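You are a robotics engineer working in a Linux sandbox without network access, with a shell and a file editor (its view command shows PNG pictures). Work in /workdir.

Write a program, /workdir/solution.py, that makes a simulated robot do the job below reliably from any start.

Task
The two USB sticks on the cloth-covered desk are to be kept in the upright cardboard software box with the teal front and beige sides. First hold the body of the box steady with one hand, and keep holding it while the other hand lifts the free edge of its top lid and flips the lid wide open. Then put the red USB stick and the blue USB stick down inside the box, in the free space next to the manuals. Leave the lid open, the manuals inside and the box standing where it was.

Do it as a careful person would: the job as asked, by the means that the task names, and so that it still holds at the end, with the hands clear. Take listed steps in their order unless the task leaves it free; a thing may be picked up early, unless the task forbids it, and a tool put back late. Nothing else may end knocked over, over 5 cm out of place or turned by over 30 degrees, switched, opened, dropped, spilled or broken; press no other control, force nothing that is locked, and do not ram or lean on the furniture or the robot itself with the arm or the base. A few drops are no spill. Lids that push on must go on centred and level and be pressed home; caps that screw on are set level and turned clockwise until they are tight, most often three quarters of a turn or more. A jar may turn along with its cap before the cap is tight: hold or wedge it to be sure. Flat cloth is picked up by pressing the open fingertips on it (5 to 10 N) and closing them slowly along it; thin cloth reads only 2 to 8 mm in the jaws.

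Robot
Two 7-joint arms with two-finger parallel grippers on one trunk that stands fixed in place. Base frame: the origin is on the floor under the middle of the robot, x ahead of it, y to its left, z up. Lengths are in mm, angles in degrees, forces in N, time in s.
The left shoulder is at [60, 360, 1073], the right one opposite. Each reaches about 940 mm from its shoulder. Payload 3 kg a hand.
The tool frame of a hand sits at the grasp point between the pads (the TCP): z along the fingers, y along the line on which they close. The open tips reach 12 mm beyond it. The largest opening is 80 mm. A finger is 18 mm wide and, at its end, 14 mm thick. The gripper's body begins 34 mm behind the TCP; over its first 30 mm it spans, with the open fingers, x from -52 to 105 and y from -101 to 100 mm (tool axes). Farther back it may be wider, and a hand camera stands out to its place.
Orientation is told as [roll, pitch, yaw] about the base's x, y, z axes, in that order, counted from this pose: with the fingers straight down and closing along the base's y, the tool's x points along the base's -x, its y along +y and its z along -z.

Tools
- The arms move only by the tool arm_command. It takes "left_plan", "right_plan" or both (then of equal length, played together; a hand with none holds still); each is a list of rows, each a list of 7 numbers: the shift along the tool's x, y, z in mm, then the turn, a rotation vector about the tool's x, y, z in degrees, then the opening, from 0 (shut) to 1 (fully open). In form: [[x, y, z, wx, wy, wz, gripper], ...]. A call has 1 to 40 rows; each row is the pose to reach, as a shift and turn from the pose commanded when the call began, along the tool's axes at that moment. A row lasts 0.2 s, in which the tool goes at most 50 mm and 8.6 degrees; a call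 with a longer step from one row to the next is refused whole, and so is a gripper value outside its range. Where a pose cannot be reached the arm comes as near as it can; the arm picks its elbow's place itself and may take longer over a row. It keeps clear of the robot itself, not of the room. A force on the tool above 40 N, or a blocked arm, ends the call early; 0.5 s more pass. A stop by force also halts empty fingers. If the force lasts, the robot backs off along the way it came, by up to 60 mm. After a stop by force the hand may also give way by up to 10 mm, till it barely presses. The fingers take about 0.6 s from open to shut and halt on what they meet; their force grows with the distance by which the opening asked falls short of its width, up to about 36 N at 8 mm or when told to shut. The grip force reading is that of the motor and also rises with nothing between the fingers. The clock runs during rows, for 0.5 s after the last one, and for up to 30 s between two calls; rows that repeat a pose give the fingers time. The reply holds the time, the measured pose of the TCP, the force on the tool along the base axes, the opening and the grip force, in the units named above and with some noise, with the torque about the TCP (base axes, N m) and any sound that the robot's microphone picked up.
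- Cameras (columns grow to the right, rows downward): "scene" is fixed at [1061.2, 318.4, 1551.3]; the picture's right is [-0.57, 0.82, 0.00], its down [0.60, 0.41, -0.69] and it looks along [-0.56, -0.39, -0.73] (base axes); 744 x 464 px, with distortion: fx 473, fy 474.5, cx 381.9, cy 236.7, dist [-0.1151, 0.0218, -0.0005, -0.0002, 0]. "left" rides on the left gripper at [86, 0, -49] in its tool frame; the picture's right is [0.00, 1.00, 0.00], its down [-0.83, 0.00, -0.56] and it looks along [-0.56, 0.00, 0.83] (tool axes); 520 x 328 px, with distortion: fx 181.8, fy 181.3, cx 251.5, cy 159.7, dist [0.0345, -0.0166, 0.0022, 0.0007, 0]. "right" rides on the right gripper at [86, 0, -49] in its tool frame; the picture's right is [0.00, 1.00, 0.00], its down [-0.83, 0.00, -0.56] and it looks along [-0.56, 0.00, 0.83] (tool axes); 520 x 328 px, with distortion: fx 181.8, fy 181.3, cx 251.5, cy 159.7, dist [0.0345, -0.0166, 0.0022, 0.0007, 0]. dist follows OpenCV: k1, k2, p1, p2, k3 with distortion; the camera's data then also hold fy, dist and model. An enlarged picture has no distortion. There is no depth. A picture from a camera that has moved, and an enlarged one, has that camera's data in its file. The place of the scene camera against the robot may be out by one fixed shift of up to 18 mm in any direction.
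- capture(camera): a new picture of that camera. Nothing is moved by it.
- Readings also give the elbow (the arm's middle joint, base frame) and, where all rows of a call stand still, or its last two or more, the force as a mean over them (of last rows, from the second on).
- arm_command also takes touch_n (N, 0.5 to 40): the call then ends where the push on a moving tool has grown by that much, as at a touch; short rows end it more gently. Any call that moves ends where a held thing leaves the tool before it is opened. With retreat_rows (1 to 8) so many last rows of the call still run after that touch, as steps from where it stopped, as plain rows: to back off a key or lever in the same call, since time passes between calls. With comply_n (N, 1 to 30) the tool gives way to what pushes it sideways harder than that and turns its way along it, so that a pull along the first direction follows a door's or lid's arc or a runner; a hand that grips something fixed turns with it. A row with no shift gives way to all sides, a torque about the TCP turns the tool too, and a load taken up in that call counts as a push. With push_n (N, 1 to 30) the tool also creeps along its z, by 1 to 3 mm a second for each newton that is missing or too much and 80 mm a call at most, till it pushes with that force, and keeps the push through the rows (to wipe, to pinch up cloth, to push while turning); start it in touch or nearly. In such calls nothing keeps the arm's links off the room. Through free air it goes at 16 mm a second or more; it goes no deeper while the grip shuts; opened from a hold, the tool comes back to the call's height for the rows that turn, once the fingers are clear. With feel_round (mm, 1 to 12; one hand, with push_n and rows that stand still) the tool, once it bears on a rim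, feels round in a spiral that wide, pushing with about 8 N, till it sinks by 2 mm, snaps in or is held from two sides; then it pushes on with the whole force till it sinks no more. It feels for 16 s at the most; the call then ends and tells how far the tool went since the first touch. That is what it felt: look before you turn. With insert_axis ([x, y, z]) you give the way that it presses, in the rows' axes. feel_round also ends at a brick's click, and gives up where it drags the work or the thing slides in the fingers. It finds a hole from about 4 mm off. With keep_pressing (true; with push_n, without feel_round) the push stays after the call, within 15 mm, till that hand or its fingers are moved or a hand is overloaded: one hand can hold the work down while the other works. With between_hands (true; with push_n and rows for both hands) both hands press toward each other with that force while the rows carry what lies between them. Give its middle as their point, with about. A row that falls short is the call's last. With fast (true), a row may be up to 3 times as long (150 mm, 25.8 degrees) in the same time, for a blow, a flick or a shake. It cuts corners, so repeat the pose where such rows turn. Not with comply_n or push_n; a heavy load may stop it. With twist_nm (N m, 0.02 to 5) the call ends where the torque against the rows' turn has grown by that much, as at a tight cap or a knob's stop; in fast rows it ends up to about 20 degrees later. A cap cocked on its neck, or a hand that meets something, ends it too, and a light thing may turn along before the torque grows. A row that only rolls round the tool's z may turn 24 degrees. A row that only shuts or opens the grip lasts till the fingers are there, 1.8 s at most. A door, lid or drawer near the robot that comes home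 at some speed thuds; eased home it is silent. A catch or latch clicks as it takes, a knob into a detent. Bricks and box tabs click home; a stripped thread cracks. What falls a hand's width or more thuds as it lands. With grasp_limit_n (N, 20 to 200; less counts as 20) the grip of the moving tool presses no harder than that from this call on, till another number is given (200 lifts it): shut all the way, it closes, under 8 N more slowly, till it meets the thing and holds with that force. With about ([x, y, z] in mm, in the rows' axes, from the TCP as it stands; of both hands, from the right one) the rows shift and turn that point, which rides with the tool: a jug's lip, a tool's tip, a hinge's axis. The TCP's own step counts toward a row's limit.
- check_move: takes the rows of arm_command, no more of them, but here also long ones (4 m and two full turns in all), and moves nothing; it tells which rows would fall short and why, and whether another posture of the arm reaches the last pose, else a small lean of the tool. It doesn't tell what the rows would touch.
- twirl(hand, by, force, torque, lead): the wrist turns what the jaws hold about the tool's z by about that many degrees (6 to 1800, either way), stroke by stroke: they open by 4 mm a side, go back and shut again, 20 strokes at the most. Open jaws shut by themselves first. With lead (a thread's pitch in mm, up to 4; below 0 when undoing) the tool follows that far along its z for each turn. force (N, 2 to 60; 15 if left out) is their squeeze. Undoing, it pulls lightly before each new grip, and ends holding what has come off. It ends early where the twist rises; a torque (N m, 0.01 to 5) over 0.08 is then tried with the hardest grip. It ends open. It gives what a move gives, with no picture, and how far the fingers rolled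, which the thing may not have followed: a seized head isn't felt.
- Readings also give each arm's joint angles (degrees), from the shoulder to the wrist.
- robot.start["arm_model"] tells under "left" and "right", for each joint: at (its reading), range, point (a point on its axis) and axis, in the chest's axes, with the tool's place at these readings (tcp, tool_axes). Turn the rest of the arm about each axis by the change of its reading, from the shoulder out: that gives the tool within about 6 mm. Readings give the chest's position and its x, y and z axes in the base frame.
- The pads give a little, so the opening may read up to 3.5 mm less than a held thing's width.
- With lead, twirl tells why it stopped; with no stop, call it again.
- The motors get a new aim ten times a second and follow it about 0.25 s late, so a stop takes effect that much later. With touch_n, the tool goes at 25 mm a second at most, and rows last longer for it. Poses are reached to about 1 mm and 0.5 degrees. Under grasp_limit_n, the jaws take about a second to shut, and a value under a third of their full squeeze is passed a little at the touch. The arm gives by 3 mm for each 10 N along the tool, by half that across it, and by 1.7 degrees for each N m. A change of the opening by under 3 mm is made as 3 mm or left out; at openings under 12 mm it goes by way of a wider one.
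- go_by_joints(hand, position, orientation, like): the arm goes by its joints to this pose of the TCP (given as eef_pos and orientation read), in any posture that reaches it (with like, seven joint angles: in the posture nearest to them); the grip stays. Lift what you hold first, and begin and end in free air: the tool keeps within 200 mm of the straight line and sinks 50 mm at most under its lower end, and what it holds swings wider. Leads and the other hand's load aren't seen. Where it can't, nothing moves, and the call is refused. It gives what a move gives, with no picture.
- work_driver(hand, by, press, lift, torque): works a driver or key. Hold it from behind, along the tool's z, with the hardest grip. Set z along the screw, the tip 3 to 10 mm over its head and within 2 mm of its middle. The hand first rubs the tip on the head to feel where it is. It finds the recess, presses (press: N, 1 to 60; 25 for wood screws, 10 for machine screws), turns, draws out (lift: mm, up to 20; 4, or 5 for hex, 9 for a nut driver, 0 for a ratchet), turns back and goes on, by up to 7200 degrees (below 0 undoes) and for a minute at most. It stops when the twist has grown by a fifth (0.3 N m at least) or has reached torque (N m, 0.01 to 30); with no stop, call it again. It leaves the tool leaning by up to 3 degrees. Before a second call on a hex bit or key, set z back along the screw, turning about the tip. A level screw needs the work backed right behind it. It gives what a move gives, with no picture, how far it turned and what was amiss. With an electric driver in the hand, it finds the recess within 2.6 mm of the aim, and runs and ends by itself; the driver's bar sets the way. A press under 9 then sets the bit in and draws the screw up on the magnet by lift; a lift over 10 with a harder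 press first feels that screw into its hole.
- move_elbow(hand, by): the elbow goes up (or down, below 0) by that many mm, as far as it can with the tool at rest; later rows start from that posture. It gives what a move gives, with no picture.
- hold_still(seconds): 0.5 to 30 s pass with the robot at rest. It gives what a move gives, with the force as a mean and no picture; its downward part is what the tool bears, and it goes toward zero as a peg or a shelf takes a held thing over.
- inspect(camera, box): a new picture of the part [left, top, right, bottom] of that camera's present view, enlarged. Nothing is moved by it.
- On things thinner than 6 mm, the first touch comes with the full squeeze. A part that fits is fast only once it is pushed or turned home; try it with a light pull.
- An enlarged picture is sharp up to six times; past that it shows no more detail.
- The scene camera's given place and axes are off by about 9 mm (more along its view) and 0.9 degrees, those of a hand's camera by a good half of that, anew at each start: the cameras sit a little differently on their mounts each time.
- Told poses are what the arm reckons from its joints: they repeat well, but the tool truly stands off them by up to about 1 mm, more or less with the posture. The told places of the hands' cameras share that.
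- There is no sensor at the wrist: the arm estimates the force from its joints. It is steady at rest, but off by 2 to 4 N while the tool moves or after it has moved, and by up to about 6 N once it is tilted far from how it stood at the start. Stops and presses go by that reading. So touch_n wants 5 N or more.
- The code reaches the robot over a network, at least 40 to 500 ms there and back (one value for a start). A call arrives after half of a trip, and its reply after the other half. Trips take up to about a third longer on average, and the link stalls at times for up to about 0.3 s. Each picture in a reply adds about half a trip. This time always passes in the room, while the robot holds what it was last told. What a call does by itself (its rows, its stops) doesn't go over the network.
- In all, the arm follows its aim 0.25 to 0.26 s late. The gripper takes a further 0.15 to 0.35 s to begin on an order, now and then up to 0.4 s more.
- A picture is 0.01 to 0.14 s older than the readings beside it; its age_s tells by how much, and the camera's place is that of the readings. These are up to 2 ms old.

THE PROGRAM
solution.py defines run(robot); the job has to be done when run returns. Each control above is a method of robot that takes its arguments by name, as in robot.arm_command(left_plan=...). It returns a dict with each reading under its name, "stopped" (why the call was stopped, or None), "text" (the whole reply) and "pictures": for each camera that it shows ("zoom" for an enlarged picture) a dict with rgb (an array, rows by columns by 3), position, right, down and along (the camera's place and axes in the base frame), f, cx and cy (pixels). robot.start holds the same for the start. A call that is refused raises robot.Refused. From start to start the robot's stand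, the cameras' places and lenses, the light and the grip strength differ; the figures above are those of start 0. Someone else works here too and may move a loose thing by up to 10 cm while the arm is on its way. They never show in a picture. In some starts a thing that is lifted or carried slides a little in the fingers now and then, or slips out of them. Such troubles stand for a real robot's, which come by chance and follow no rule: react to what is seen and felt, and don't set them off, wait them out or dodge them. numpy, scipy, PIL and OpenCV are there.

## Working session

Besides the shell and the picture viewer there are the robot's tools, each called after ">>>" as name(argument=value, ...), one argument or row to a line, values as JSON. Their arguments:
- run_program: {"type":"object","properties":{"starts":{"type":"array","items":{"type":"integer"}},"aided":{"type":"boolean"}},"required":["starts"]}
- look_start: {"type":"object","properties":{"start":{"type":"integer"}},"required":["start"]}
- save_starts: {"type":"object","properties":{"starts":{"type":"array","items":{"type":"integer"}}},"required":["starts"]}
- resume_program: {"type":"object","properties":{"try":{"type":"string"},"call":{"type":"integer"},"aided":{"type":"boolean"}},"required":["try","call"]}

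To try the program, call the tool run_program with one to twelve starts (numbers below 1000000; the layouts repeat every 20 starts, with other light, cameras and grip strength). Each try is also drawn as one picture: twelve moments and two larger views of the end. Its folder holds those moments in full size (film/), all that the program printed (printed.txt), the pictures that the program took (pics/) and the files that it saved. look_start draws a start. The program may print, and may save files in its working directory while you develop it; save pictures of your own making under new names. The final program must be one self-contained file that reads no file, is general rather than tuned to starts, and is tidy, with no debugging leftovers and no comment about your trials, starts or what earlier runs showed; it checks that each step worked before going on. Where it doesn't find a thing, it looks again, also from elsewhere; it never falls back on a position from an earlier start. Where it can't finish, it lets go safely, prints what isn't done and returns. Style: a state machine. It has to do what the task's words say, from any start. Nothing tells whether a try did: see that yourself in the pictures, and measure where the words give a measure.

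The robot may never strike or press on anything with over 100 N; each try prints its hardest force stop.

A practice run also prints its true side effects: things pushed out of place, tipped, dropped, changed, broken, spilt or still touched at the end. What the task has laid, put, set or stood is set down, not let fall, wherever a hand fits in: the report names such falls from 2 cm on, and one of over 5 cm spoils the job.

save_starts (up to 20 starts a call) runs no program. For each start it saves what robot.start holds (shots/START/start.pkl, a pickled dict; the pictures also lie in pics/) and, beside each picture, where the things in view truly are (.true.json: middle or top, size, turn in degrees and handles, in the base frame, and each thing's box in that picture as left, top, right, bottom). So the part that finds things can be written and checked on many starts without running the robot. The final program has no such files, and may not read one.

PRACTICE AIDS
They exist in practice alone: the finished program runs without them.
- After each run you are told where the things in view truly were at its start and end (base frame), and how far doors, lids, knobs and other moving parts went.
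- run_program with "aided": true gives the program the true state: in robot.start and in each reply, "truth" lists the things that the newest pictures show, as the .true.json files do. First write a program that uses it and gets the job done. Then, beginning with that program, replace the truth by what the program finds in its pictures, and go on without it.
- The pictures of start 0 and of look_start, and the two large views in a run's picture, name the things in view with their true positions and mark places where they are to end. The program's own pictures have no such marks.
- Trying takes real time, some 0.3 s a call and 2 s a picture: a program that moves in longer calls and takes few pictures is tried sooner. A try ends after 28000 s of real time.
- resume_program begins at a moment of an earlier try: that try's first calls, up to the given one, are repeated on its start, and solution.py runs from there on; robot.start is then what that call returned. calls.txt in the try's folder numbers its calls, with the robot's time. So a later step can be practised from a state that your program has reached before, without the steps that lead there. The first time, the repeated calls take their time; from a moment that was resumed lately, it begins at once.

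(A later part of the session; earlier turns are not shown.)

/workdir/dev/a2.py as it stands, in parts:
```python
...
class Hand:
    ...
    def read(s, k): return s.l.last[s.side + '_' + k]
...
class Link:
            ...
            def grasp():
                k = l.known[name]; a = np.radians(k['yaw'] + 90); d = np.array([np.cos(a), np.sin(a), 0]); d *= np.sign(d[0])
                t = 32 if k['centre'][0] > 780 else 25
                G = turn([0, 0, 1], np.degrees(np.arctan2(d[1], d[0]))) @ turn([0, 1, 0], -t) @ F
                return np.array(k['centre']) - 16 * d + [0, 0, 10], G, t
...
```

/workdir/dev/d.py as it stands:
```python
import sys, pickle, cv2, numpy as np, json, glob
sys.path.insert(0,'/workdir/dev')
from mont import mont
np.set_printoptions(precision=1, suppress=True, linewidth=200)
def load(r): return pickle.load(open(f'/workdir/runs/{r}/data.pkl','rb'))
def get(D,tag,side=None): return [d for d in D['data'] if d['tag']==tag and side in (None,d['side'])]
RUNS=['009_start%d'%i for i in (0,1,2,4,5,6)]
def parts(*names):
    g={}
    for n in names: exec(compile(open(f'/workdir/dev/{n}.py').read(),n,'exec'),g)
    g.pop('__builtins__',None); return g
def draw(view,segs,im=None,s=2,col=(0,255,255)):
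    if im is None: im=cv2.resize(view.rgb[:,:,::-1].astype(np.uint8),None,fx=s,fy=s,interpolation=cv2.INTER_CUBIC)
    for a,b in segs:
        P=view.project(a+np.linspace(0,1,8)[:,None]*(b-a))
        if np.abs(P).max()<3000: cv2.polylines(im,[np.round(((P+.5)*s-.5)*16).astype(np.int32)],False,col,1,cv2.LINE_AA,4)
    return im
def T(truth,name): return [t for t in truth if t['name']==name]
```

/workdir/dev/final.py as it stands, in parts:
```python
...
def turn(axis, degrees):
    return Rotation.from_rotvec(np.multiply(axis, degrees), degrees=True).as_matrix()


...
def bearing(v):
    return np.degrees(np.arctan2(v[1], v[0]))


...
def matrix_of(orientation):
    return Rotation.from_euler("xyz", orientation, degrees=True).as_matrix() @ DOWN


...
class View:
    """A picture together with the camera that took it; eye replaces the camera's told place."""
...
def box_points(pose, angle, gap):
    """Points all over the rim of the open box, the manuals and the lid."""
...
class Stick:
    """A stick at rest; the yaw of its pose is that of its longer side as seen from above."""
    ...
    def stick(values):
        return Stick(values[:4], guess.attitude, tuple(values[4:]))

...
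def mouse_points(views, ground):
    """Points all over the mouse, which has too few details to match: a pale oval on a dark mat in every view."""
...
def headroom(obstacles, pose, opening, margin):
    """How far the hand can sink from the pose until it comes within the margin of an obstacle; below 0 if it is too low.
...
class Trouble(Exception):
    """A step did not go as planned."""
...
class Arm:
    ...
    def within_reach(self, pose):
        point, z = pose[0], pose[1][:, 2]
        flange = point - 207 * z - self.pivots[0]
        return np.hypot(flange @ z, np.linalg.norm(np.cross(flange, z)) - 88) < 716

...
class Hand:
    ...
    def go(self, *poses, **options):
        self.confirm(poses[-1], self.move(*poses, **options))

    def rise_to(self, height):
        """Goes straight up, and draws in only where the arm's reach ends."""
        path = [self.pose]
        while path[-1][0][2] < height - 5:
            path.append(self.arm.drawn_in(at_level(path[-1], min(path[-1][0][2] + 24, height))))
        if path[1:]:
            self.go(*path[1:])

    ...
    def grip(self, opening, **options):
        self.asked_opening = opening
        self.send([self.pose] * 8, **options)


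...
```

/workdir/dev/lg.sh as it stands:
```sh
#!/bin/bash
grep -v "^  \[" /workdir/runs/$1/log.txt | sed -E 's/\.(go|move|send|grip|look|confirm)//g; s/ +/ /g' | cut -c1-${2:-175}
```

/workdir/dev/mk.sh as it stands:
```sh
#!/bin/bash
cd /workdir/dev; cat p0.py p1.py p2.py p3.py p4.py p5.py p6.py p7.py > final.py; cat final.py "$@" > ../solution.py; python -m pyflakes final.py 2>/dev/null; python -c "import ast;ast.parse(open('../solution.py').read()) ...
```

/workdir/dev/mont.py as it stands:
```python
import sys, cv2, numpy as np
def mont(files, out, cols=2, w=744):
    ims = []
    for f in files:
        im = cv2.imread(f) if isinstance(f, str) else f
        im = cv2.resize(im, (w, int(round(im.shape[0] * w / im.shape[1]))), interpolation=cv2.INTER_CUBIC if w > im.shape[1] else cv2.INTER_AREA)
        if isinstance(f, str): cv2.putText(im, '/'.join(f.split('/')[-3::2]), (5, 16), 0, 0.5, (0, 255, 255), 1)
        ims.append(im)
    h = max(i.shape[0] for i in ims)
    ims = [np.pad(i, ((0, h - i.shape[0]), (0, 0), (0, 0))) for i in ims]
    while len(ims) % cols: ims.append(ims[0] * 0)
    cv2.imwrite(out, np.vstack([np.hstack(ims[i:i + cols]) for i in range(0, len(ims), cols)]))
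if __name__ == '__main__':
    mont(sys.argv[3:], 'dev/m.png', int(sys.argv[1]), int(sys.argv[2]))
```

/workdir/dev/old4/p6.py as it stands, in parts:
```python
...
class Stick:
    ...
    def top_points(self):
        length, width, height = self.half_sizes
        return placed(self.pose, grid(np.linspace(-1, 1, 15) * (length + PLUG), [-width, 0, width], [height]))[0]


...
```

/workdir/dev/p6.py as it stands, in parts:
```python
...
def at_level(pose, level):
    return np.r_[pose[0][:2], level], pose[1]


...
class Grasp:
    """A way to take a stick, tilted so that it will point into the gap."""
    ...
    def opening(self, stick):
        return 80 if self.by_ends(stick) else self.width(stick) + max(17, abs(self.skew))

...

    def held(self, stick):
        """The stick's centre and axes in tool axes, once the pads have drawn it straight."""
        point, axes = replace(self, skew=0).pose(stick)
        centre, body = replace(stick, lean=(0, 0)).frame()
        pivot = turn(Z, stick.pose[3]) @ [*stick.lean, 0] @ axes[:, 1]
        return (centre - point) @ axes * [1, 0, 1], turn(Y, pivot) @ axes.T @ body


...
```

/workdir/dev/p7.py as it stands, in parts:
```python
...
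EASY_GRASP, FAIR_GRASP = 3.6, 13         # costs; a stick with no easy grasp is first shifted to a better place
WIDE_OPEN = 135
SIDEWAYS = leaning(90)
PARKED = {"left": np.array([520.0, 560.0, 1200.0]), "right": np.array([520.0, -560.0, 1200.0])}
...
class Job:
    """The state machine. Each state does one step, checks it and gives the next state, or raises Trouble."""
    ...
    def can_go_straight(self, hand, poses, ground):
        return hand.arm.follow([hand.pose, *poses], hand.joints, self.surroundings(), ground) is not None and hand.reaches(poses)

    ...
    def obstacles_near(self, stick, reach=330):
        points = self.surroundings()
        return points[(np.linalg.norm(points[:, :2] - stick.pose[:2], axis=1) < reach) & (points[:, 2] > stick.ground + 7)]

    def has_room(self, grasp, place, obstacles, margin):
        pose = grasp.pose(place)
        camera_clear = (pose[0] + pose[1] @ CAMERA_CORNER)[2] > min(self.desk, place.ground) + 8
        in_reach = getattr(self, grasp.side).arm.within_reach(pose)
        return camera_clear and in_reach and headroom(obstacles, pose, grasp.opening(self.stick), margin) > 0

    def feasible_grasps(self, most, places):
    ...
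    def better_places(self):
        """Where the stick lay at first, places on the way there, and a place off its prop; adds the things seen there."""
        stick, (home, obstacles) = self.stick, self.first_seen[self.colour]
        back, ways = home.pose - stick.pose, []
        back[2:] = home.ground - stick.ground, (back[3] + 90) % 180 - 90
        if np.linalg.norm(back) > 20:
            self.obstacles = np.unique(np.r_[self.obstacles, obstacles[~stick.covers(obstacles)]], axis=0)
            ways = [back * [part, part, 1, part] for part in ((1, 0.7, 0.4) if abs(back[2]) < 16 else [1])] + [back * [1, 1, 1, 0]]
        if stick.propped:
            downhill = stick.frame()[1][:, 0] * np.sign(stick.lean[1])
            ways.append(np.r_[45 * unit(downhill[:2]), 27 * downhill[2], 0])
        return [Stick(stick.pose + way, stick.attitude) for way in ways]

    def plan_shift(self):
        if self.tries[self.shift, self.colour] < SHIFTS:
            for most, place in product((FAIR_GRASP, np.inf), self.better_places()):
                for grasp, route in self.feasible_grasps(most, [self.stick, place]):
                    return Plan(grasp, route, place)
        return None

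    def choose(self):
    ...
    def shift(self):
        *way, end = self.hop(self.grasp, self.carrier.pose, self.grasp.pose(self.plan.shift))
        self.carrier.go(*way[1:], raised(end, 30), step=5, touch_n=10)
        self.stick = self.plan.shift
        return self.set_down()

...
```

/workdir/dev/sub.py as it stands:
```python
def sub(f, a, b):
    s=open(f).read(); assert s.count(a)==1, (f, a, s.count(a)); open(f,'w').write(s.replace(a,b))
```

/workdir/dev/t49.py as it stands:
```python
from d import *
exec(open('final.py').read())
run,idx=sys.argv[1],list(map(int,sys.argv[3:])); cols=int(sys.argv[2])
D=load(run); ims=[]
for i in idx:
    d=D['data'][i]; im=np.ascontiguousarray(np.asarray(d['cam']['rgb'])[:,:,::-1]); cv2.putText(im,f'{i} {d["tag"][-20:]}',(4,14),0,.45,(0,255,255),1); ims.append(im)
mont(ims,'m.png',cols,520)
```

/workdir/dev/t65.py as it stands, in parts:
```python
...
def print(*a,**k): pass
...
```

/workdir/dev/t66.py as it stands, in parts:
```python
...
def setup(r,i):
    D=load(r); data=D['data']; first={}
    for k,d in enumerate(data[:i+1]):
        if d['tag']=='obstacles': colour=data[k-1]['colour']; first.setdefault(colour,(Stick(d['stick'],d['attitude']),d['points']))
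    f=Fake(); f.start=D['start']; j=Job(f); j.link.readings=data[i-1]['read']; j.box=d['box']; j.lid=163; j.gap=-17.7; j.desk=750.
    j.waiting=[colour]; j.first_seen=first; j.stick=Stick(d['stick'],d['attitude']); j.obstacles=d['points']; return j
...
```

```bash
cd /workdir/dev && python - <<'E'
from sub import sub
sub('p7.py','''            ways = [back * [part, part, 1, part] for part in ((1, 0.7, 0.4) if abs(back[2]) < 16 else [1])] + [back * [1, 1, 1, 0]]
''','''            ways = [back * [x, y, 1, yaw] for x, y, yaw in WAYS_BACK if x == 1 or abs(back[2]) < 16]
''')
sub('p7.py','''        return [Stick(stick.pose + way, stick.attitude) for way in ways]
''','''        return [Stick(stick.pose + way, stick.attitude) for way in ways if np.linalg.norm(way) > 15]
''')
sub('p7.py','''product((FAIR_GRASP, np.inf), self.better_places())''','''product(FAIR_GRASP * np.array([1, 1.7, 2.5, 4, np.inf]), self.better_places())''')
sub('p7.py','''WIDE_OPEN = 135
''','''WAYS_BACK = [(1, 1, 1), (0.7, 0.7, 0.7), (0.4, 0.4, 0.4), (1, 1, 0), (0.4, 0.4, 0), (0, 0.5, 0)]       # shares of x, y and yaw
WIDE_OPEN = 135
''')
E
./mk.sh; export OMP_NUM_THREADS=1 OPENBLAS_NUM_THREADS=1; cp plans_new.pkl plans_old.pkl; (python t66.py | head -12 & python t65.py new; wait) && python - <<'E'
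import pickle
a,b=(pickle.load(open(f'/workdir/dev/plans_{w}.pkl','rb')) for w in ('old','new'))
print(len(a), sum(v[3] for v in a.values()), sum(v[3] for v in b.values()), 'none', sum(v[2] is None for v in a.values()), sum(v[2] is None for v in b.values()))
for k in a:
    if a[k][2]!=b[k][2] or b[k][2] is None: print(k[0][:3],k[0][9:],k[1],*a[k][:2],'|',a[k][2],'->',b[k][2],b[k][3])
E
```

```text
1608 final.py
113 0 Grasp(side='left', quarter=3, tilt=35, skew=-22, roll=0, behind=2) [774.  -53.5 754.9  14.2] true margin 0
113 1 Grasp(side='left', quarter=3, tilt=28, skew=-28, roll=0, behind=2) [774.  -53.5 754.9  23.7] true margin 4
113 2 Grasp(side='left', quarter=1, tilt=-20, skew=-28, roll=0, behind=2) [750.9 -44.6 754.9  23.7] true margin 4
113 3 Grasp(side='left', quarter=3, tilt=40, skew=-28, roll=0, behind=2) [774.  -53.5 754.9  23.7] true margin 3
123 0 Grasp(side='left', quarter=3, tilt=28, skew=-16, roll=0, behind=4.5) [774.  -53.7 754.9  14.2] true margin -2
123 1 Grasp(side='left', quarter=3, tilt=35, skew=-28, roll=0, behind=2) [774.  -53.7 754.9  23.8] true margin 3
123 2 Grasp(side='left', quarter=1, tilt=-20, skew=-28, roll=0, behind=2) [750.9 -44.7 754.9  23.8] true margin 4
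123 3 Grasp(side='left', quarter=3, tilt=40, skew=-28, roll=0, behind=2) [774.  -53.7 754.9  23.8] true margin 2
133 0 Grasp(side='left', quarter=3, tilt=35, skew=-22, roll=0, behind=2) [774.2 -53.5 754.9  14.2] true margin 0
133 1 Grasp(side='left', quarter=3, tilt=28, skew=-28, roll=0, behind=2) [774.2 -53.5 754.9  23.7] true margin 3
133 2 Grasp(side='left', quarter=1, tilt=-20, skew=-28, roll=0, behind=2) [751.3 -44.5 754.9  23.7] true margin 4
133 3 Grasp(side='left', quarter=3, tilt=40, skew=-28, roll=0, behind=2) [774.2 -53.5 754.9  23.7] true margin 3
190 260.1 206.1 none 1 1
027 132 128 [675.0, -197.0, 806.0, -13.0] on edge | None -> None 18.3
032 152 113 [751.0, -89.0, 753.0, 24.0] flat | ('left', 3, 35, -12, 0, 4.5, [791.0, -27.0, 755.0, 7.0]) -> ('left', 3, 35, -22, 0, 2, [774.0, -53.0, 755.0, 14.0]) 22.6
```

```bash
cd /workdir/dev && cat > x9.py <<'E'

import os as _os
_rng = np.random.default_rng(int.from_bytes(_os.urandom(4), 'little')); _done = Counter()
_carry = Job.carry
def carry(self):
    h = self.carrier
    if _done[self.colour] < 2 and self.carrying:
        _done[self.colour] += 1
        h.rise_to(self.box[2] + 30)
        for _ in range(40):
            if self.colour == 'red': kind, p = 'books', self.box[:3] + [_rng.uniform(-60, 120), 135 + _rng.uniform(12, 28), 0]
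            else: kind, p = 'mouse', self.box[:3] + [-23 + _rng.uniform(-50, 50), 294 + _rng.choice([-1, 1]) * _rng.uniform(42, 52), 0]
            axes = turn(Z, _rng.uniform(-60, 30)) @ h.axes
            pose = np.r_[p[:2], 825] - axes @ self.held[0] * [1, 1, 0], axes
            if headroom(box_points(self.box, self.lid, self.gap), pose, 35, 8) > 0 and self.can_go_straight(h, [at_level(pose, h.point[2]), pose], 750): break
        else: return _carry(self)
        h.go(at_level(pose, h.point[2]), pose)
        h.grip(min(h.opening + 12, 80)); h.grip(0); _p('DROP', kind, (p - self.box[:3]).round())
        raise Trouble('dropped')
    return _carry(self)
Job.carry = carry
E
./mk.sh wrap.py x9.py
```

```text
1608 final.py
```

>>> run_program(
  starts=[154,155,160,161],
)

```text
start 154: the program ran to its end; ended at 768 s after 379 calls; force stops 0; side effects: none; picture: runs/035_start154/film.png
truly, at the start (base frame, mm): software box middle [650.0, -239.0, 868.0], turned 180.0 degrees; software box lid middle [650.0, -239.0, 937.0], turned to -0.0 degrees (shut 0.0, open 170.0); usb stick middle [815.0, 0.0, 755.0], turned -90.0 degrees; usb stick middle [575.0, 180.0, 755.0], turned -90.0 degrees
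truly, at the end (base frame, mm): software box middle [650.0, -239.0, 868.0], turned 180.0 degrees; software box lid middle [649.0, -296.0, 945.0], turned to 163.8 degrees (shut 0.0, open 170.0); usb stick middle [674.0, -257.0, 831.0], turned -1.0 degrees; usb stick middle [622.0, -253.0, 831.0], turned -1.0 degrees; right mouse button middle [662.0, 47.0, 774.0], slid to -0.0 (shut 0.0, open 1.0); computer mouse middle [626.0, 58.0, 770.0], turned -84.0 degrees; left mouse button middle [659.0, 76.0, 774.0], slid to -0.0 (shut 0.0, open 1.0); manual middle [650.0, -223.0, 867.0], turned 179.0 degrees; mouse mat middle [612.0, 34.0, 751.0], turned -89.0 degrees; manual middle [650.0, -239.0, 867.0], turned 179.0 degrees; handbook cover middle [661.0, -220.0, 799.0], turned to -0.0 degrees (shut 0.0, open 175.0); handbook middle [660.0, -220.0, 787.0], turned -91.0 degrees; course book cover middle [660.0, -221.0, 775.0], turned to -0.0 degrees (shut 0.0, open 175.0); course book middle [660.0, -221.0, 762.0], turned -91.0 degrees; mouse cord middle [794.0, 109.0, 753.0]; keypad enter key middle [645.0, 247.0, 759.0], slid to -0.0 (shut 0.0, open 2.0)
truly, parts that move: software box lid turns from 0 (shut) to 170 (open) degrees: -0 at the start, -0 to 163.8 on the way, 163.8 at the end; handbook cover turns from 0 (shut) to 175 (open) degrees: -0 at the start, -0 to -0 on the way, -0 at the end; lid release key slides from 0 (shut) to 2 (open) mm: -0 at the start, -0 to -0 on the way, -0 at the end; right mouse button slides from 0 (shut) to 1 (open) mm: -0 at the start, -0 to -0 on the way, -0 at the end; scroll wheel turns from 0 (shut) to 360 (open) degrees: -0 at the start, -0 to -0 on the way, -0 at the end; left mouse button slides from 0 (shut) to 1 (open)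 mm: -0 at the start, -0 to -0 on the way, -0 at the end; keypad enter key slides from 0 (shut) to 2 (open) mm: -0 at the start, -0 to -0 on the way, -0 at the end; keypad dot key slides from 0 (shut) to 2 (open) mm: -0 at the start, -0 to -0 on the way, -0 at the end
plan [810.  -1. 755.  -1.] flat  left 0 28 8 0 10 
DROP books [ 56. 150.   0.]
carry: dropped
plan [718. -92. 755. -11.] flat  left 3 20 12 0 4.5 [810.  -1. 755.  -1.]
plan [807.  -1. 753.  -2.] flat  left 0 28 8 0 10 
DROP books [ 10. 162.   0.]
carry: dropped
plan [656. -97. 755.  -2.] flat  left 3 35 0 0 10 [810.  -1. 755.  -1.]
plan [806.  -1. 753.  -1.] flat  left 0 28 -8 0 10 
plan [570. 179. 753.  -1.] flat  left 0 28 0 0 10 
DROP mouse [-33. 243.   0.]
carry: dropped
plan [617.   2. 763.  10.] flat  left 1 28 -12 0 2 [570. 179. 753.  -1.]
plan [565. 177. 757.  -1.] flat  left 0 28 0 0 10 
DROP mouse [ 14. 246.   0.]
carry: dropped
plan [663.   6. 758. -14.] flat  left 1 20 16 0 2 [570. 179. 753.  -1.]
plan [577. 177. 755.   0.] flat  left 0 28 0 0 10 
Done: the lid is open and both sticks are in the box.
t 767.9

start 155: the program ran to its end; ended at 771 s after 375 calls; force stops 0; side effects: none; picture: runs/035_start155/film.png
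truly, at the start (base frame, mm): software box middle [650.0, -239.0, 868.0], turned 180.0 degrees; software box lid middle [650.0, -239.0, 937.0], turned to -0.0 degrees (shut 0.0, open 170.0); usb stick middle [815.0, 0.0, 755.0], turned -90.0 degrees; usb stick middle [575.0, 180.0, 755.0], turned -90.0 degrees; left mouse button middle [660.0, 74.0, 774.0], slid to -0.0 (shut 0.0, open 1.0); right mouse button middle [663.0, 44.0, 774.0], slid to -0.0 (shut 0.0, open 1.0); computer mouse middle [627.0, 55.0, 770.0], turned -84.0 degrees; monitor screen middle [1017.0, 250.0, 1033.0], turned to -0.0 degrees (shut -6.0, open 15.0); mouse mat middle [613.0, 32.0, 751.0], turned -90.0 degrees; keypad plus key middle [673.0, 248.0, 762.0], slid to -0.0 (shut 0.0, open 2.0); keypad minus key middle [692.0, 249.0, 764.0], slid to -0.0 (shut 0.0, open 2.0); keypad enter key middle [645.0, 247.0, 759.0], slid to -0.0 (shut 0.0, open 2.0); keypad star key middle [710.0, 250.0, 765.0], slid to -0.0 (shut 0.0, open 2.0); macro four key middle [726.0, 251.0, 767.0], slid to -0.0 (shut 0.0, open 2.0); keypad six key middle [672.0, 267.0, 762.0], slid to -0.0 (shut 0.0, open 2.0); keypad nine key middle [691.0, 268.0, 764.0], slid to -0.0 (shut 0.0, open 2.0)
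truly, at the end (base frame, mm): software box middle [650.0, -239.0, 868.0], turned 180.0 degrees; software box lid middle [650.0, -296.0, 946.0], turned to 163.6 degrees (shut 0.0, open 170.0); usb stick middle [674.0, -255.0, 831.0], turned 0.0 degrees; usb stick middle [624.0, -256.0, 831.0], turned 1.0 degrees; right mouse button middle [669.0, 34.0, 774.0], slid to -0.0 (shut 0.0, open 1.0); computer mouse middle [631.0, 28.0, 770.0], turned -58.0 degrees; left mouse button middle [653.0, 60.0, 774.0], slid to -0.0 (shut 0.0, open 1.0); manual middle [650.0, -223.0, 867.0], turned 180.0 degrees; mouse mat middle [613.0, 34.0, 751.0], turned -89.0 degrees; manual middle [650.0, -239.0, 867.0], turned 180.0 degrees; handbook cover middle [661.0, -220.0, 799.0], turned to -0.0 degrees (shut 0.0, open 175.0); handbook middle [660.0, -220.0, 787.0], turned -91.0 degrees; course book cover middle [660.0, -221.0, 775.0], turned to -0.0 degrees (shut 0.0, open 175.0); course book middle [660.0, -221.0, 762.0], turned -91.0 degrees; mouse cord middle [791.0, 111.0, 753.0]; keypad enter key middle [645.0, 247.0, 759.0], slid to -0.0 (shut 0.0, open 2.0)
truly, parts that move: software box lid turns from 0 (shut) to 170 (open) degrees: -0 at the start, -0 to 163.6 on the way, 163.6 at the end; left mouse button slides from 0 (shut) to 1 (open) mm: -0 at the start, -0 to -0 on the way, -0 at the end; right mouse button slides from 0 (shut) to 1 (open) mm: -0 at the start, -0 to -0 on the way, -0 at the end; monitor screen turns from -6 (shut) to 15 (open) degrees: -0 at the start, -0 to -0 on the way, -0 at the end; keypad plus key slides from 0 (shut) to 2 (open) mm: -0 at the start, -0 to -0 on the way, -0 at the end; keypad minus key slides from 0 (shut) to 2 (open) mm: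 -0 at the start, -0 to -0 on the way, -0 at the end; keypad enter key slides from 0 (shut) to 2 (open) mm: -0 at the start, -0 to -0 on the way, -0 at the end; keypad star key slides from 0 (shut) to 2 (open) mm: -0 at the start, -0 to -0 on the way, -0 at the end
plan [809.   0. 756.  -0.] flat  left 0 28 12 0 10 
DROP books [115. 155.   0.]
carry: dropped
plan [766. -83. 756. -33.] flat  left 3 40 28 0 4.5 [809.   0. 756.  -0.]
plan [811.   3. 756.  -1.] flat  left 0 28 8 0 10 
DROP books [ 48. 162.   0.]
carry: dropped
plan [694. -90. 759.  -9.] flat  left 3 28 12 0 4.5 [809.   0. 756.  -0.]
plan [805.   0. 757.  -0.] flat  left 0 28 12 0 10 
plan [569. 180. 755.  -0.] flat  left 0 28 0 0 10 
DROP mouse [ -2. 249.   0.]
carry: dropped
plan [645.  11. 760.  -9.] flat  left 1 28 16 0 2 [569. 180. 755.  -0.]
plan [564. 179. 755.  -2.] flat  left 0 28 0 0 10 
DROP mouse [-65. 340.   0.]
carry: dropped
plan [585.  99. 757.  -7.] flat  left 0 28 -12 0 24 [569. 180. 755.  -0.]
plan [570. 176. 756. -11.] flat  left 0 28 0 0 10 
Done: the lid is open and both sticks are in the box.
t 770.9

start 160: the program ran to its end; ended at 1089 s after 525 calls; force stops 0; side effects: none; picture: runs/035_start160/film.png
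truly, at the start (base frame, mm): software box middle [700.0, -239.0, 868.0], turned 180.0 degrees; software box lid middle [700.0, -239.0, 937.0], turned to -0.0 degrees (shut 0.0, open 170.0); usb stick middle [865.0, 0.0, 755.0], turned -90.0 degrees; usb stick middle [625.0, 180.0, 755.0], turned -90.0 degrees
truly, at the end (base frame, mm): software box middle [704.0, -241.0, 868.0], turned 179.0 degrees; software box lid middle [703.0, -298.0, 945.0], turned to 164.0 degrees (shut 0.0, open 170.0); usb stick middle [725.0, -257.0, 831.0], turned -2.0 degrees; usb stick middle [674.0, -257.0, 831.0], turned -1.0 degrees; right mouse button middle [714.0, 47.0, 774.0], slid to -0.0 (shut 0.0, open 1.0); computer mouse middle [677.0, 58.0, 770.0], turned -85.0 degrees; left mouse button middle [711.0, 77.0, 774.0], slid to -0.0 (shut 0.0, open 1.0); manual middle [704.0, -224.0, 867.0], turned 179.0 degrees; mouse mat middle [664.0, 35.0, 751.0], turned -91.0 degrees; manual middle [704.0, -241.0, 867.0], turned 179.0 degrees; handbook cover middle [716.0, -220.0, 799.0], turned to -0.0 degrees (shut 0.0, open 175.0); handbook middle [715.0, -220.0, 787.0], turned -92.0 degrees; course book cover middle [715.0, -221.0, 775.0], turned to -0.0 degrees (shut 0.0, open 175.0); course book middle [714.0, -221.0, 762.0], turned -93.0 degrees; mouse cord middle [844.0, 109.0, 753.0]; keypad enter key middle [695.0, 247.0, 759.0], slid to -0.0 (shut 0.0, open 2.0)
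truly, parts that move: software box lid turns from 0 (shut) to 170 (open) degrees: -0 at the start, -0 to 164 on the way, 164 at the end; handbook cover turns from 0 (shut) to 175 (open) degrees: -0 at the start, -0 to -0 on the way, -0 at the end; right mouse button slides from 0 (shut) to 1 (open) mm: -0 at the start, -0 to -0 on the way, -0 at the end; scroll wheel turns from 0 (shut) to 360 (open) degrees: -0 at the start, -0 to -0 on the way, -0 at the end; left mouse button slides from 0 (shut) to 1 (open) mm: -0 at the start, -0 to -0 on the way, -0 at the end; keypad enter key slides from 0 (shut) to 2 (open) mm: -0 at the start, -0 to -0 on the way, -0 at the end; keypad dot key slides from 0 (shut) to 2 (open) mm: -0 at the start, -0 to -0 on the way, -0 at the end; keypad plus key slides from 0 (shut) to 2 (open) mm: -0 at the start, -0 to -0 on the way, -0 at the end
plan [858.  -1. 755.  -0.] flat  left 0 35 12 0 10 
DROP books [-58. 152.   0.]
carry: dropped
plan [642. -89. 756. -10.] flat  left 3 28 28 0 2 [728. -54. 755.  -6.]
plan [728. -54. 757.  -6.] flat  left 3 35 12 0 2 [819. -17. 755.  -2.]
plan [813. -17. 755.  -2.] flat  left 0 28 -12 -10 10 [858.  -1. 755.  -0.]
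plan [858.  -6. 755. -11.] flat  left 0 28 0 0 10 
DROP books [-33. 162.   0.]
carry: dropped
plan [665. -91. 757. -11.] flat  left 3 28 16 0 4.5 [800. -28. 755.  -3.]
pick: stopped in row 2 (left hand): the force on the tool changed by as much as was asked; the commanded pose 
plan [665. -91. 756. -12.] flat  left 3 20 12 0 4.5 [742. -55. 755.  -7.]
plan [737. -55. 758.  -8.] flat  left 3 35 16 0 2 [822. -17. 755.  -2.]
plan [816. -16. 755.  -4.] flat  left 0 28 -16 -10 10 [858.  -1. 755.  -0.]
plan [858.  -6. 756. -14.] flat  left 0 28 -12 0 10 
plan [618. 179. 757.  -0.] flat  left 0 28 0 0 10 
DROP mouse [ -7. 249.   0.]
carry: dropped
plan [692.   9. 759.  12.] flat  left 1 28 0 0 2 [618. 179. 757.  -0.]
plan [611. 178. 755.  -0.] flat  left 0 28 0 0 10 
DROP mouse [ 11. 243.   0.]
carry: dropped
plan [708.   1. 760.   9.] flat  left 1 20 0 0 2 [618. 179. 757.  -0.]
plan [611. 178. 756.  -0.] flat  left 0 28 0 0 10 
Done: the lid is open and both sticks are in the box.
t 1089.0

start 161: the program ran to its end; ended at 817 s after 422 calls; force stops 0; side effects: none; picture: runs/035_start161/film.png
truly, at the start (base frame, mm): software box middle [650.0, -289.0, 868.0], turned 180.0 degrees; software box lid middle [650.0, -289.0, 937.0], turned to -0.0 degrees (shut 0.0, open 170.0); usb stick middle [815.0, -50.0, 755.0], turned -90.0 degrees; usb stick middle [575.0, 130.0, 755.0], turned -90.0 degrees; left mouse button middle [660.0, 24.0, 774.0], slid to -0.0 (shut 0.0, open 1.0); computer mouse middle [627.0, 5.0, 770.0], turned -84.0 degrees; right mouse button middle [663.0, -6.0, 774.0], slid to -0.0 (shut 0.0, open 1.0); keypad enter key middle [645.0, 197.0, 759.0], slid to -0.0 (shut 0.0, open 2.0); keypad plus key middle [673.0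, 198.0, 762.0], slid to -0.0 (shut 0.0, open 2.0); keypad dot key middle [634.0, 215.0, 759.0], slid to -0.0 (shut 0.0, open 2.0); keypad minus key middle [692.0, 199.0, 764.0], slid to -0.0 (shut 0.0, open 2.0); keypad three key middle [653.0, 216.0, 760.0], slid to -0.0 (shut 0.0, open 2.0); keypad six key middle [672.0, 217.0, 762.0], slid to -0.0 (shut 0.0, open 2.0); keypad star key middle [710.0, 200.0, 765.0], slid to -0.0 (shut 0.0, open 2.0); keypad nine key middle [691.0, 218.0, 764.0], slid to -0.0 (shut 0.0, open 2.0); mouse mat middle [613.0, -18.0, 751.0], turned -90.0 degrees
truly, at the end (base frame, mm): software box middle [650.0, -289.0, 868.0], turned 179.0 degrees; software box lid middle [649.0, -346.0, 945.0], turned to 164.5 degrees (shut 0.0, open 170.0); usb stick middle [674.0, -305.0, 831.0], turned -1.0 degrees; usb stick middle [624.0, -304.0, 831.0], turned -2.0 degrees; right mouse button middle [662.0, 3.0, 774.0], slid to -0.0 (shut 0.0, open 1.0); computer mouse middle [625.0, 13.0, 770.0], turned -83.0 degrees; left mouse button middle [658.0, 32.0, 774.0], slid to -0.0 (shut 0.0, open 1.0); manual middle [650.0, -273.0, 867.0], turned 179.0 degrees; mouse mat middle [612.0, -10.0, 751.0], turned -89.0 degrees; manual middle [650.0, -289.0, 867.0], turned 179.0 degrees; handbook cover middle [661.0, -270.0, 799.0], turned to -0.0 degrees (shut 0.0, open 175.0); handbook middle [660.0, -270.0, 787.0], turned -91.0 degrees; course book cover middle [660.0, -271.0, 775.0], turned to -0.0 degrees (shut 0.0, open 175.0); course book middle [660.0, -271.0, 762.0], turned -91.0 degrees; mouse cord middle [793.0, 60.0, 753.0]; keypad enter key middle [645.0, 197.0, 759.0], slid to -0.0 (shut 0.0, open 2.0)
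truly, parts that move: software box lid turns from 0 (shut) to 170 (open) degrees: -0 at the start, -0 to 164.5 on the way, 164.5 at the end; left mouse button slides from 0 (shut) to 1 (open) mm: -0 at the start, -0 to -0 on the way, -0 at the end; right mouse button slides from 0 (shut) to 1 (open) mm: -0 at the start, -0 to -0 on the way, -0 at the end; keypad enter key slides from 0 (shut) to 2 (open) mm: -0 at the start, -0 to -0 on the way, -0 at the end; keypad plus key slides from 0 (shut) to 2 (open) mm: -0 at the start, -0 to -0 on the way, -0 at the end; keypad dot key slides from 0 (shut) to 2 (open) mm: -0 at the start, -0 to -0 on the way, -0 at the end; keypad minus key slides from 0 (shut) to 2 (open) mm: -0 at the start, -0 to -0 on the way, -0 at the end; keypad three key slides from 0 (shut) to 2 (open) mm: -0 at the start, -0 to -0 on the way, -0 at the end
plan [808. -51. 752.  -0.] flat  left 0 28 8 0 10 
DROP books [ -2. 156.   0.]
carry: dropped
plan [ 641. -143.  753.   -6.] flat  left 3 35 12 0 4.5 [808. -51. 752.  -0.]
pick: stopped in row 2 (left hand): the force on the tool changed by as much as was asked; the commanded pose 
plan [ 642. -143.  753.   -6.] flat  left 3 28 0 0 10 [758. -78. 752.  -2.]
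plan [750. -79. 755.  -2.] flat  left 3 40 12 0 2 [808. -51. 752.  -0.]
plan [801. -52. 754.   1.] flat  left 0 28 8 0 10 
DROP books [ 40. 152.   0.]
carry: dropped
plan [ 688. -137.  753.  -12.] flat  left 3 35 16 0 2 [808. -51. 752.  -0.]
plan [801. -52. 753.  -1.] flat  left 0 28 -8 0 10 
plan [568. 129. 752.  -0.] flat  left 0 28 0 0 10 
pick: the blue stick is no longer where it was
plan [615. 157. 752.   1.] flat  left 0 28 0 0 10 
DROP mouse [ 22. 338.   0.]
carry: dropped
plan [675.  83. 758.   2.] flat  left 2 28 0 0 10 
DROP mouse [-51. 337.   0.]
carry: dropped
plan [621.  69. 757. -16.] flat  left 3 28 8 0 2 [568. 129. 752.  -0.]
plan [561. 127. 753.   0.] flat  left 0 28 0 0 10 
Done: the lid is open and both sticks are in the box.
t 817.1
```

```bash
cd /workdir/dev && cat > t68.py <<'E'
from d import *
exec(open('final.py').read())
r=sys.argv[1]; D=load(r); data=D['data']
for i,d in enumerate(data):
    if d['tag']!='obstacles': continue
    scans=[e for e in data[:i] if e['tag'].startswith('find_stick.scan')][-3:]
    views=[View(e['cam'],np.array(e['read'][e['side']+'_eef_pos'])+matrix_of(e['read'][e['side']+'_orientation'])@D['mount'][e['side']]) for e in scans]
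    m=mouse_points(views,750)
    print(i,d['stick'],len(m), m.mean(0) if len(m) else '', round((bearing(np.linalg.eigh(np.cov(m[:,:2].T))[1][:,1])+90)%180-90) if len(m) else '')
E
python t68.py 035_start155; ./lg.sh 035_start155 170 | grep -v "search_stick\|measure_stick\|CHECK\|find_stick" | awk '/PLAN/{n++} n>=7' | head -48
```

```text
24 [809.3   0.4 756.4  -0.1] 396 [628.8  58.5 780. ] 5
35 [765.5 -82.9 755.9 -33.2] 0  
46 [810.8   2.7 755.9  -1.1] 401 [628.1  59.4 780. ] 6
57 [693.5 -89.6 758.7  -9.1] 303 [639.3  59.5 779.9] 16
68 [805.4   0.4 756.7  -0.2] 399 [628.2  60.7 780. ] 6
84 [568.9 180.2 755.3  -0.1] 395 [627.6  59.1 780. ] 6
94 [645.5  11.2 760.1  -9.3] 385 [629.2  59.1 780. ] 6
104 [564.2 179.  754.8  -1.9] 394 [627.3  58.2 779.9] 7
114 [584.8  99.2 756.8  -7.1] 388 [629.  59. 780.] 6
124 [570.4 175.7 755.9 -10.5] 389 [629.2  29.1 779.9] 38
 PLAN Stick(pose=array([645.5, 11.2, 760.1, -9.3]), attitude='flat', lean=(np.float64(-0.00016769829190707596), np.float64(-3.1575423290932757e-05))) Grasp(side='left', q
t=540.3 pick.travel ar l [644.5 9.6 995.2] [ 0 28 -83] F [-1 0 2] o 0.0 e [ 219 106 1203] 
t=547.3 pick ar l [646.4 9.1 840.2] [ 0 28 -83] F [-1 -1 1] o 79.9 e [ 226 87 1141] 
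t=550.3 pick ar l [644.4 9.6 796. ] [ 0 28 -84] F [-1 -2 1] o 79.9 e [ 229 85 1120] 
t=552.1 pick ar l [644.6 10.3 781.8] [ 0 28 -83] F [ 2 -2 1] o 79.9 e [ 233 86 1112] 
t=556.3 pick ar l [645.4 10. 768. ] [ 0 28 -83] F [ 0 -2 4] o 79.9 e [ 237 87 1104] STOP stopped in row 17 (left hand): the force on the tool changed by as much as was as
t=559.1 pick ar l [645.4 9.9 768. ] [ 0 28 -83] F [ 0 -2 3] o 55.1 e [ 236 87 1104] 
t=560.5 pick ar l [646.2 2.6 771.7] [ 0 28 -83] F [ 0 -1 0] o 55.1 e [ 239 88 1102] 
t=569.3 shift ar l [600.4 105.7 855.5] [ 0 28 -78] F [-1 -2 0] o 55.1 e [ 173 79 1195] 
t=575.7 shift ar l [569.3 178.3 795.6] [ 0 28 -74] F [ 1 -1 0] o 55.1 e [ 169 75 1189] 
t=581.0 shift.set_down ar l [569.6 178.5 765. ] [ 0 28 -74] F [ 1 -2 2] o 55.1 e [ 178 72 1172] STOP stopped in row 23 (left hand): the force on the tool changed by as mu
t=583.8 shift.set_down ar l [569.6 178.5 765. ] [ 0 28 -74] F [ 1 -2 2] o 79.9 e [ 178 72 1172] 
t=585.4 shift.set_down ar l [568.6 178.4 795.4] [ 0 28 -74] F [ 1 0 -1] o 79.9 e [ 170 75 1190] 
 raised_points 2201 1.8s
 PLAN Stick(pose=array([564.2, 179. , 754.8, -1.9]), attitude='flat', lean=(np.float64(0.0003011054668820496), np.float64(-0.0004091014791132747))) Grasp(side='left', qua
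t=607.2 pick.travel ar l [553.7 179.6 996.1] [ -1 28 178] F [-1 0 0] o 79.9 e [ 102 316 1394] 
t=614.5 pick ar l [554.6 177.9 834.3] [ 0 28 178] F [ 1 -2 2] o 35.4 e [ 260 385 1330] 
t=617.4 pick ar l [554.6 178.9 791.7] [ 1 28 178] F [ 0 -1 1] o 35.4 e [ 290 394 1302] 
t=619.5 pick ar l [554. 180. 775.3] [ 0 28 178] F [ 0 -1 3] o 35.4 e [ 301 399 1290] 
t=623.1 pick ar l [554.2 179.2 765.2] [ 0 28 178] F [ 0 -2 1] o 35.4 e [ 307 400 1283] STOP stopped in row 15 (left hand): the force on the tool changed by as much as was
t=625.9 pick ar l [554.2 179.3 765.3] [ 0 28 178] F [ 0 -2 1] o 18.4 e [ 307 400 1283] 
t=628.6 carry ar l [553.3 179.6 964.9] [ 0 28 178] F [ 2 -1 -2] o 18.4 e [ 135 334 1390] 
t=632.0 carry ar l [576.5 108.3 824.9] [ 0 28 132] F [-1 1 1] o 18.4 e [ 292 350 1303] 
t=634.7 carry ar l [576.5 108.3 824.9] [ 0 28 132] F [-1 1 2] o 30.3 e [ 291 350 1303] 
t=637.5 carry ar l [576.5 108.3 824.9] [ 0 28 132] F [-1 1 1] o 0.0 e [ 291 350 1303] 
>>> carry: dropped
t=639.8 regain ar l [576.4 108.4 993.3] [ 0 28 132] F [-1 -3 -1] o 0.0 e [ 195 420 1364] 
 raised_points 1960 1.8s
 PLAN Stick(pose=array([584.8, 99.2, 756.8, -7.1]), attitude='flat', lean=(np.float64(0.00028154221969878355), np.float64(0.0002315766351953412))) Grasp(side='left', quar
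t=661.0 pick.travel go l [560.5 102.2 995.6] [ 0 28 161] F [-1 -1 -1] o 0.0 e [ 142 331 1388] 
t=668.1 pick ar l [561.9 102. 836.9] [ 0 28 161] F [0 1 1] o 35.0 e [ 279 353 1315] 
t=671.0 pick ar l [561.5 102.2 795.5] [ 0 28 161] F [-1 -2 2] o 35.0 e [ 305 354 1289] 
t=672.8 pick ar l [561.1 100.8 781.4] [ 0 28 160] F [1 0 2] o 35.0 e [ 313 353 1279] 
t=677.0 pick ar l [561.2 101.4 768.2] [ 0 28 161] F [-1 -1 3] o 35.0 e [ 321 355 1269] STOP stopped in row 17 (left hand): the force on the tool changed by as much as was
t=680.0 pick ar l [561.2 101.4 768.2] [ 0 28 161] F [-1 -1 2] o 18.0 e [ 321 356 1269] 
t=681.3 pick ar l [553.6 104. 772.6] [ 0 28 161] F [ 1 -1 -1] o 18.0 e [ 316 357 1275] 
t=688.0 shift ar l [545. 180.7 794. ] [ 0 28 168] F [-1 1 2] o 18.0 e [ 287 382 1307] 
t=693.3 shift.set_down ar l [544.4 180.8 765.3] [ 0 28 168] F [ 2 -2 1] o 18.0 e [ 305 388 1287] STOP stopped in row 23 (left hand): the force on the tool changed by as m
t=696.1 shift.set_down ar l [544.5 180.8 765.3] [ 0 28 168] F [ 2 -2 1] o 35.0 e [ 305 388 1287] 
t=697.7 shift.set_down ar l [544.7 181.1 795. ] [ 0 28 168] F [-1 0 -2] o 35.0 e [ 285 380 1308] 
 raised_points 2050 1.9s
 PLAN Stick(pose=array([570.4, 175.7, 755.9, -10.5]), attitude='flat', lean=(np.float64(-4.803168176658536e-05), np.float64(-0.0003490124549469693))) Grasp(side='left', q
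t=716.5 pick.travel ar l [560.7 177.4 995.6] [ 0 28 170] F [-1 1 -1] o 35.0 e [ 113 326 1394] 
t=723.7 pick ar l [560.7 177.4 835. ] [ 0 28 169] F [-2 0 1] o 35.0 e [ 261 356 1330] 
t=726.6 pick ar l [561.3 177.6 791.6] [ 0 28 169] F [0 0 3] o 35.0 e [ 292 367 1303] 
t=728.5 pick ar l [560.3 177.1 777.1] [ 0 28 169] F [-1 0 2] o 35.0 e [ 301 370 1293] 
t=732.3 pick ar l [560.2 177. 765.4] [ 0 28 170] F [-1 0 4] o 35.0 e [ 309 373 1284] STOP stopped in row 15 (left hand): the force on the tool changed by as much as was a
t=735.1 pick ar l [560.3 178. 765.3] [ 0 28 170] F [-1 0 3] o 18.4 e [ 309 374 1284] 
```

```bash
cd /workdir/dev && grep -n "^  \[11[1-9]\]\|^  \[12[0-3]\]" ../runs/035_start155/log.txt | cut -c1-70; python t49.py 035_start155 3 111 113 115 116 117 119
```

```text
431:  [111] find_stick.look_closely inspect left
433:  [112] find_stick.look_closely inspect left
435:  [113] find_stick.look_closely inspect left
442:  [115] pick inspect left
445:  [116] pick inspect left
459:  [117] find_stick.scan capture left
461:  [118] find_stick.scan capture left
463:  [119] find_stick.scan capture left
465:  [120] find_stick.recognise inspect left
469:  [121] find_stick.look_closely inspect left
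471:  [122] find_stick.look_closely inspect left
473:  [123] find_stick.look_closely inspect left
```

View /workdir/dev/m.png

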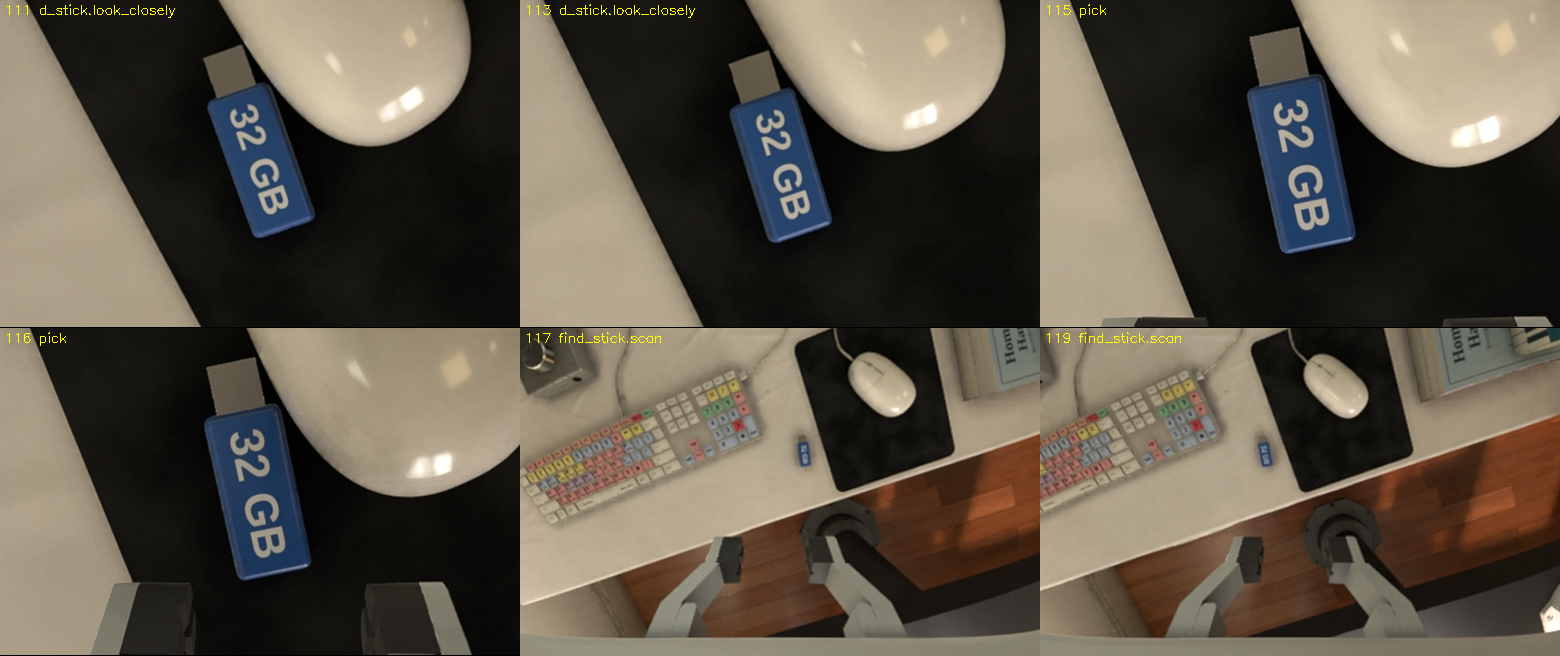

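```bash
cd /workdir/dev && python - <<'E'
from sub import sub
sub('p6.py','''    def held(self, stick):''','''    def swings_into(self, stick, obstacles):
        """Whether the pads, as they draw the stick straight, swing it against something."""
        point, points, tree = self.pose(stick)[0], stick.top_points(), KDTree(obstacles[:, :2])
        turned = point + (points - point) @ turn(Z, -self.skew)
        before, after = (np.sum(tree.query(these[:, :2])[0] < 3) for these in (points, turned))
        return after > before + 1

    def held(self, stick):''')
sub('p7.py','''        return camera_clear and in_reach and headroom(obstacles, pose, grasp.opening(self.stick), margin) > 0
''','''        return (camera_clear and in_reach and headroom(obstacles, pose, grasp.opening(self.stick), margin) > 0
                and (margin < 3 or not grasp.swings_into(place, obstacles)))
''')
E
./mk.sh; export OMP_NUM_THREADS=1 OPENBLAS_NUM_THREADS=1; cat > t69.py <<'E'
from t66 import *
print(Grasp('left',0,28,12,0,10).swings_into(Stick(np.array([500.,0,755,0]),'flat'),np.empty((0,3))))
for r in ('035_start154','035_start155','035_start160','035_start161'):
    D=load(r); old=[l.split('Grasp(')[1].split(')')[0] for l in open(f'../runs/{r}/log.txt') if 'PLAN' in l]
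    for i,o in zip([i for i,d in enumerate(D['data']) if d['tag']=='obstacles'],old):
        j=setup(r,i); j.choose(); n=str(j.plan.grasp)[6:-1]
        if n!=o: print(r,i,j.stick.pose,o,'->',n,j.plan.shift and j.plan.shift.pose)
E
cp plans_new.pkl plans_old.pkl; (python t69.py & python t65.py new; wait) && python - <<'E'
import pickle
a,b=(pickle.load(open(f'/workdir/dev/plans_{w}.pkl','rb')) for w in ('old','new'))
print(len(a), sum(v[3] for v in a.values()), sum(v[3] for v in b.values()), 'none', sum(v[2] is None for v in a.values()), sum(v[2] is None for v in b.values()))
for k in a:
    if a[k][2]!=b[k][2] or b[k][2] is None: print(k[0][:3],k[0][9:],k[1],*a[k][:2],'|',a[k][2],'->',b[k][2],b[k][3])
E
```

```text
1616 final.py
False
035_start155 57 [693.5 -89.6 758.7  -9.1] side='left', quarter=3, tilt=28, skew=12, roll=0, behind=4.5 -> side='left', quarter=3, tilt=28, skew=12, roll=0, behind=2 [809.3   0.4 756.4  -0.1]
035_start155 114 [584.8  99.2 756.8  -7.1] side='left', quarter=0, tilt=28, skew=-12, roll=0, behind=24 -> side='left', quarter=3, tilt=28, skew=28, roll=0, behind=2 [568.9 180.2 755.3  -0.1]
035_start160 111 [816.3 -16.5 754.9  -4. ] side='left', quarter=0, tilt=28, skew=-16, roll=-10, behind=10 -> side='left', quarter=0, tilt=35, skew=-28, roll=0, behind=10 [857.9  -0.7 755.1  -0. ]
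035_start161 55 [750.2 -79.2 754.5  -2.2] side='left', quarter=3, tilt=40, skew=12, roll=0, behind=2 -> side='left', quarter=3, tilt=35, skew=16, roll=0, behind=2 [807.8 -50.7 752.2  -0.3]
190 206.1 242.1 none 1 1
025 113 154 [631.0, -248.0, 938.0, -34.0] flat | ('left', 0, 35, -8, 0, 24, [567.0, 181.0, 753.0, -0.0]) -> ('left', 0, 28, 0, -6, 10, [567.0, 181.0, 753.0, -0.0]) 1.5
027 131 65 [666.0, -84.0, 756.0, 65.0] flat | ('left', 2, 28, 12, 0, 10, None) -> ('left', 2, 40, 0, 0, 10, None) 0.6
027 132 128 [675.0, -197.0, 806.0, -13.0] on edge | None -> None 21.0
029 134 80 [541.0, -174.0, 768.0, -23.0] flat | ('left', 0, 40, 8, 0, 10, None) -> ('left', 2, -20, 0, 0, 10, [569.0, 181.0, 752.0, 0.0]) 0.7
032 151 93 [632.0, -0.0, 759.0, 46.0] on edge | ('left', 0, 28, 16, 0, 18, [810.0, -2.0, 760.0, 0.0]) -> ('left', 0, 12, 0, 0, 18, [810.0, -2.0, 760.0, 0.0]) 20.3
```

```bash
cd /workdir/dev && cat > t70.py <<'E'
from t66 import *
j=setup('035_start160',111); s=j.stick; places=j.better_places(); g=Grasp('left',0,28,-16,-10,10)
for p in (s,places[0]):
    o=j.obstacles_near(p); print(p.pose,g.swings_into(p,o),j.has_room(g,p,o,3),j.has_room(g,p,o,6),j.left.arm.within_reach(g.pose(p)), o[np.linalg.norm(o[:,:2]-p.pose[:2],axis=1)<45])
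E
python t70.py
```

```text
[816.3 -16.5 754.9  -4. ] False True True True []
[857.9  -0.7 755.1  -0. ] False True True True []
```

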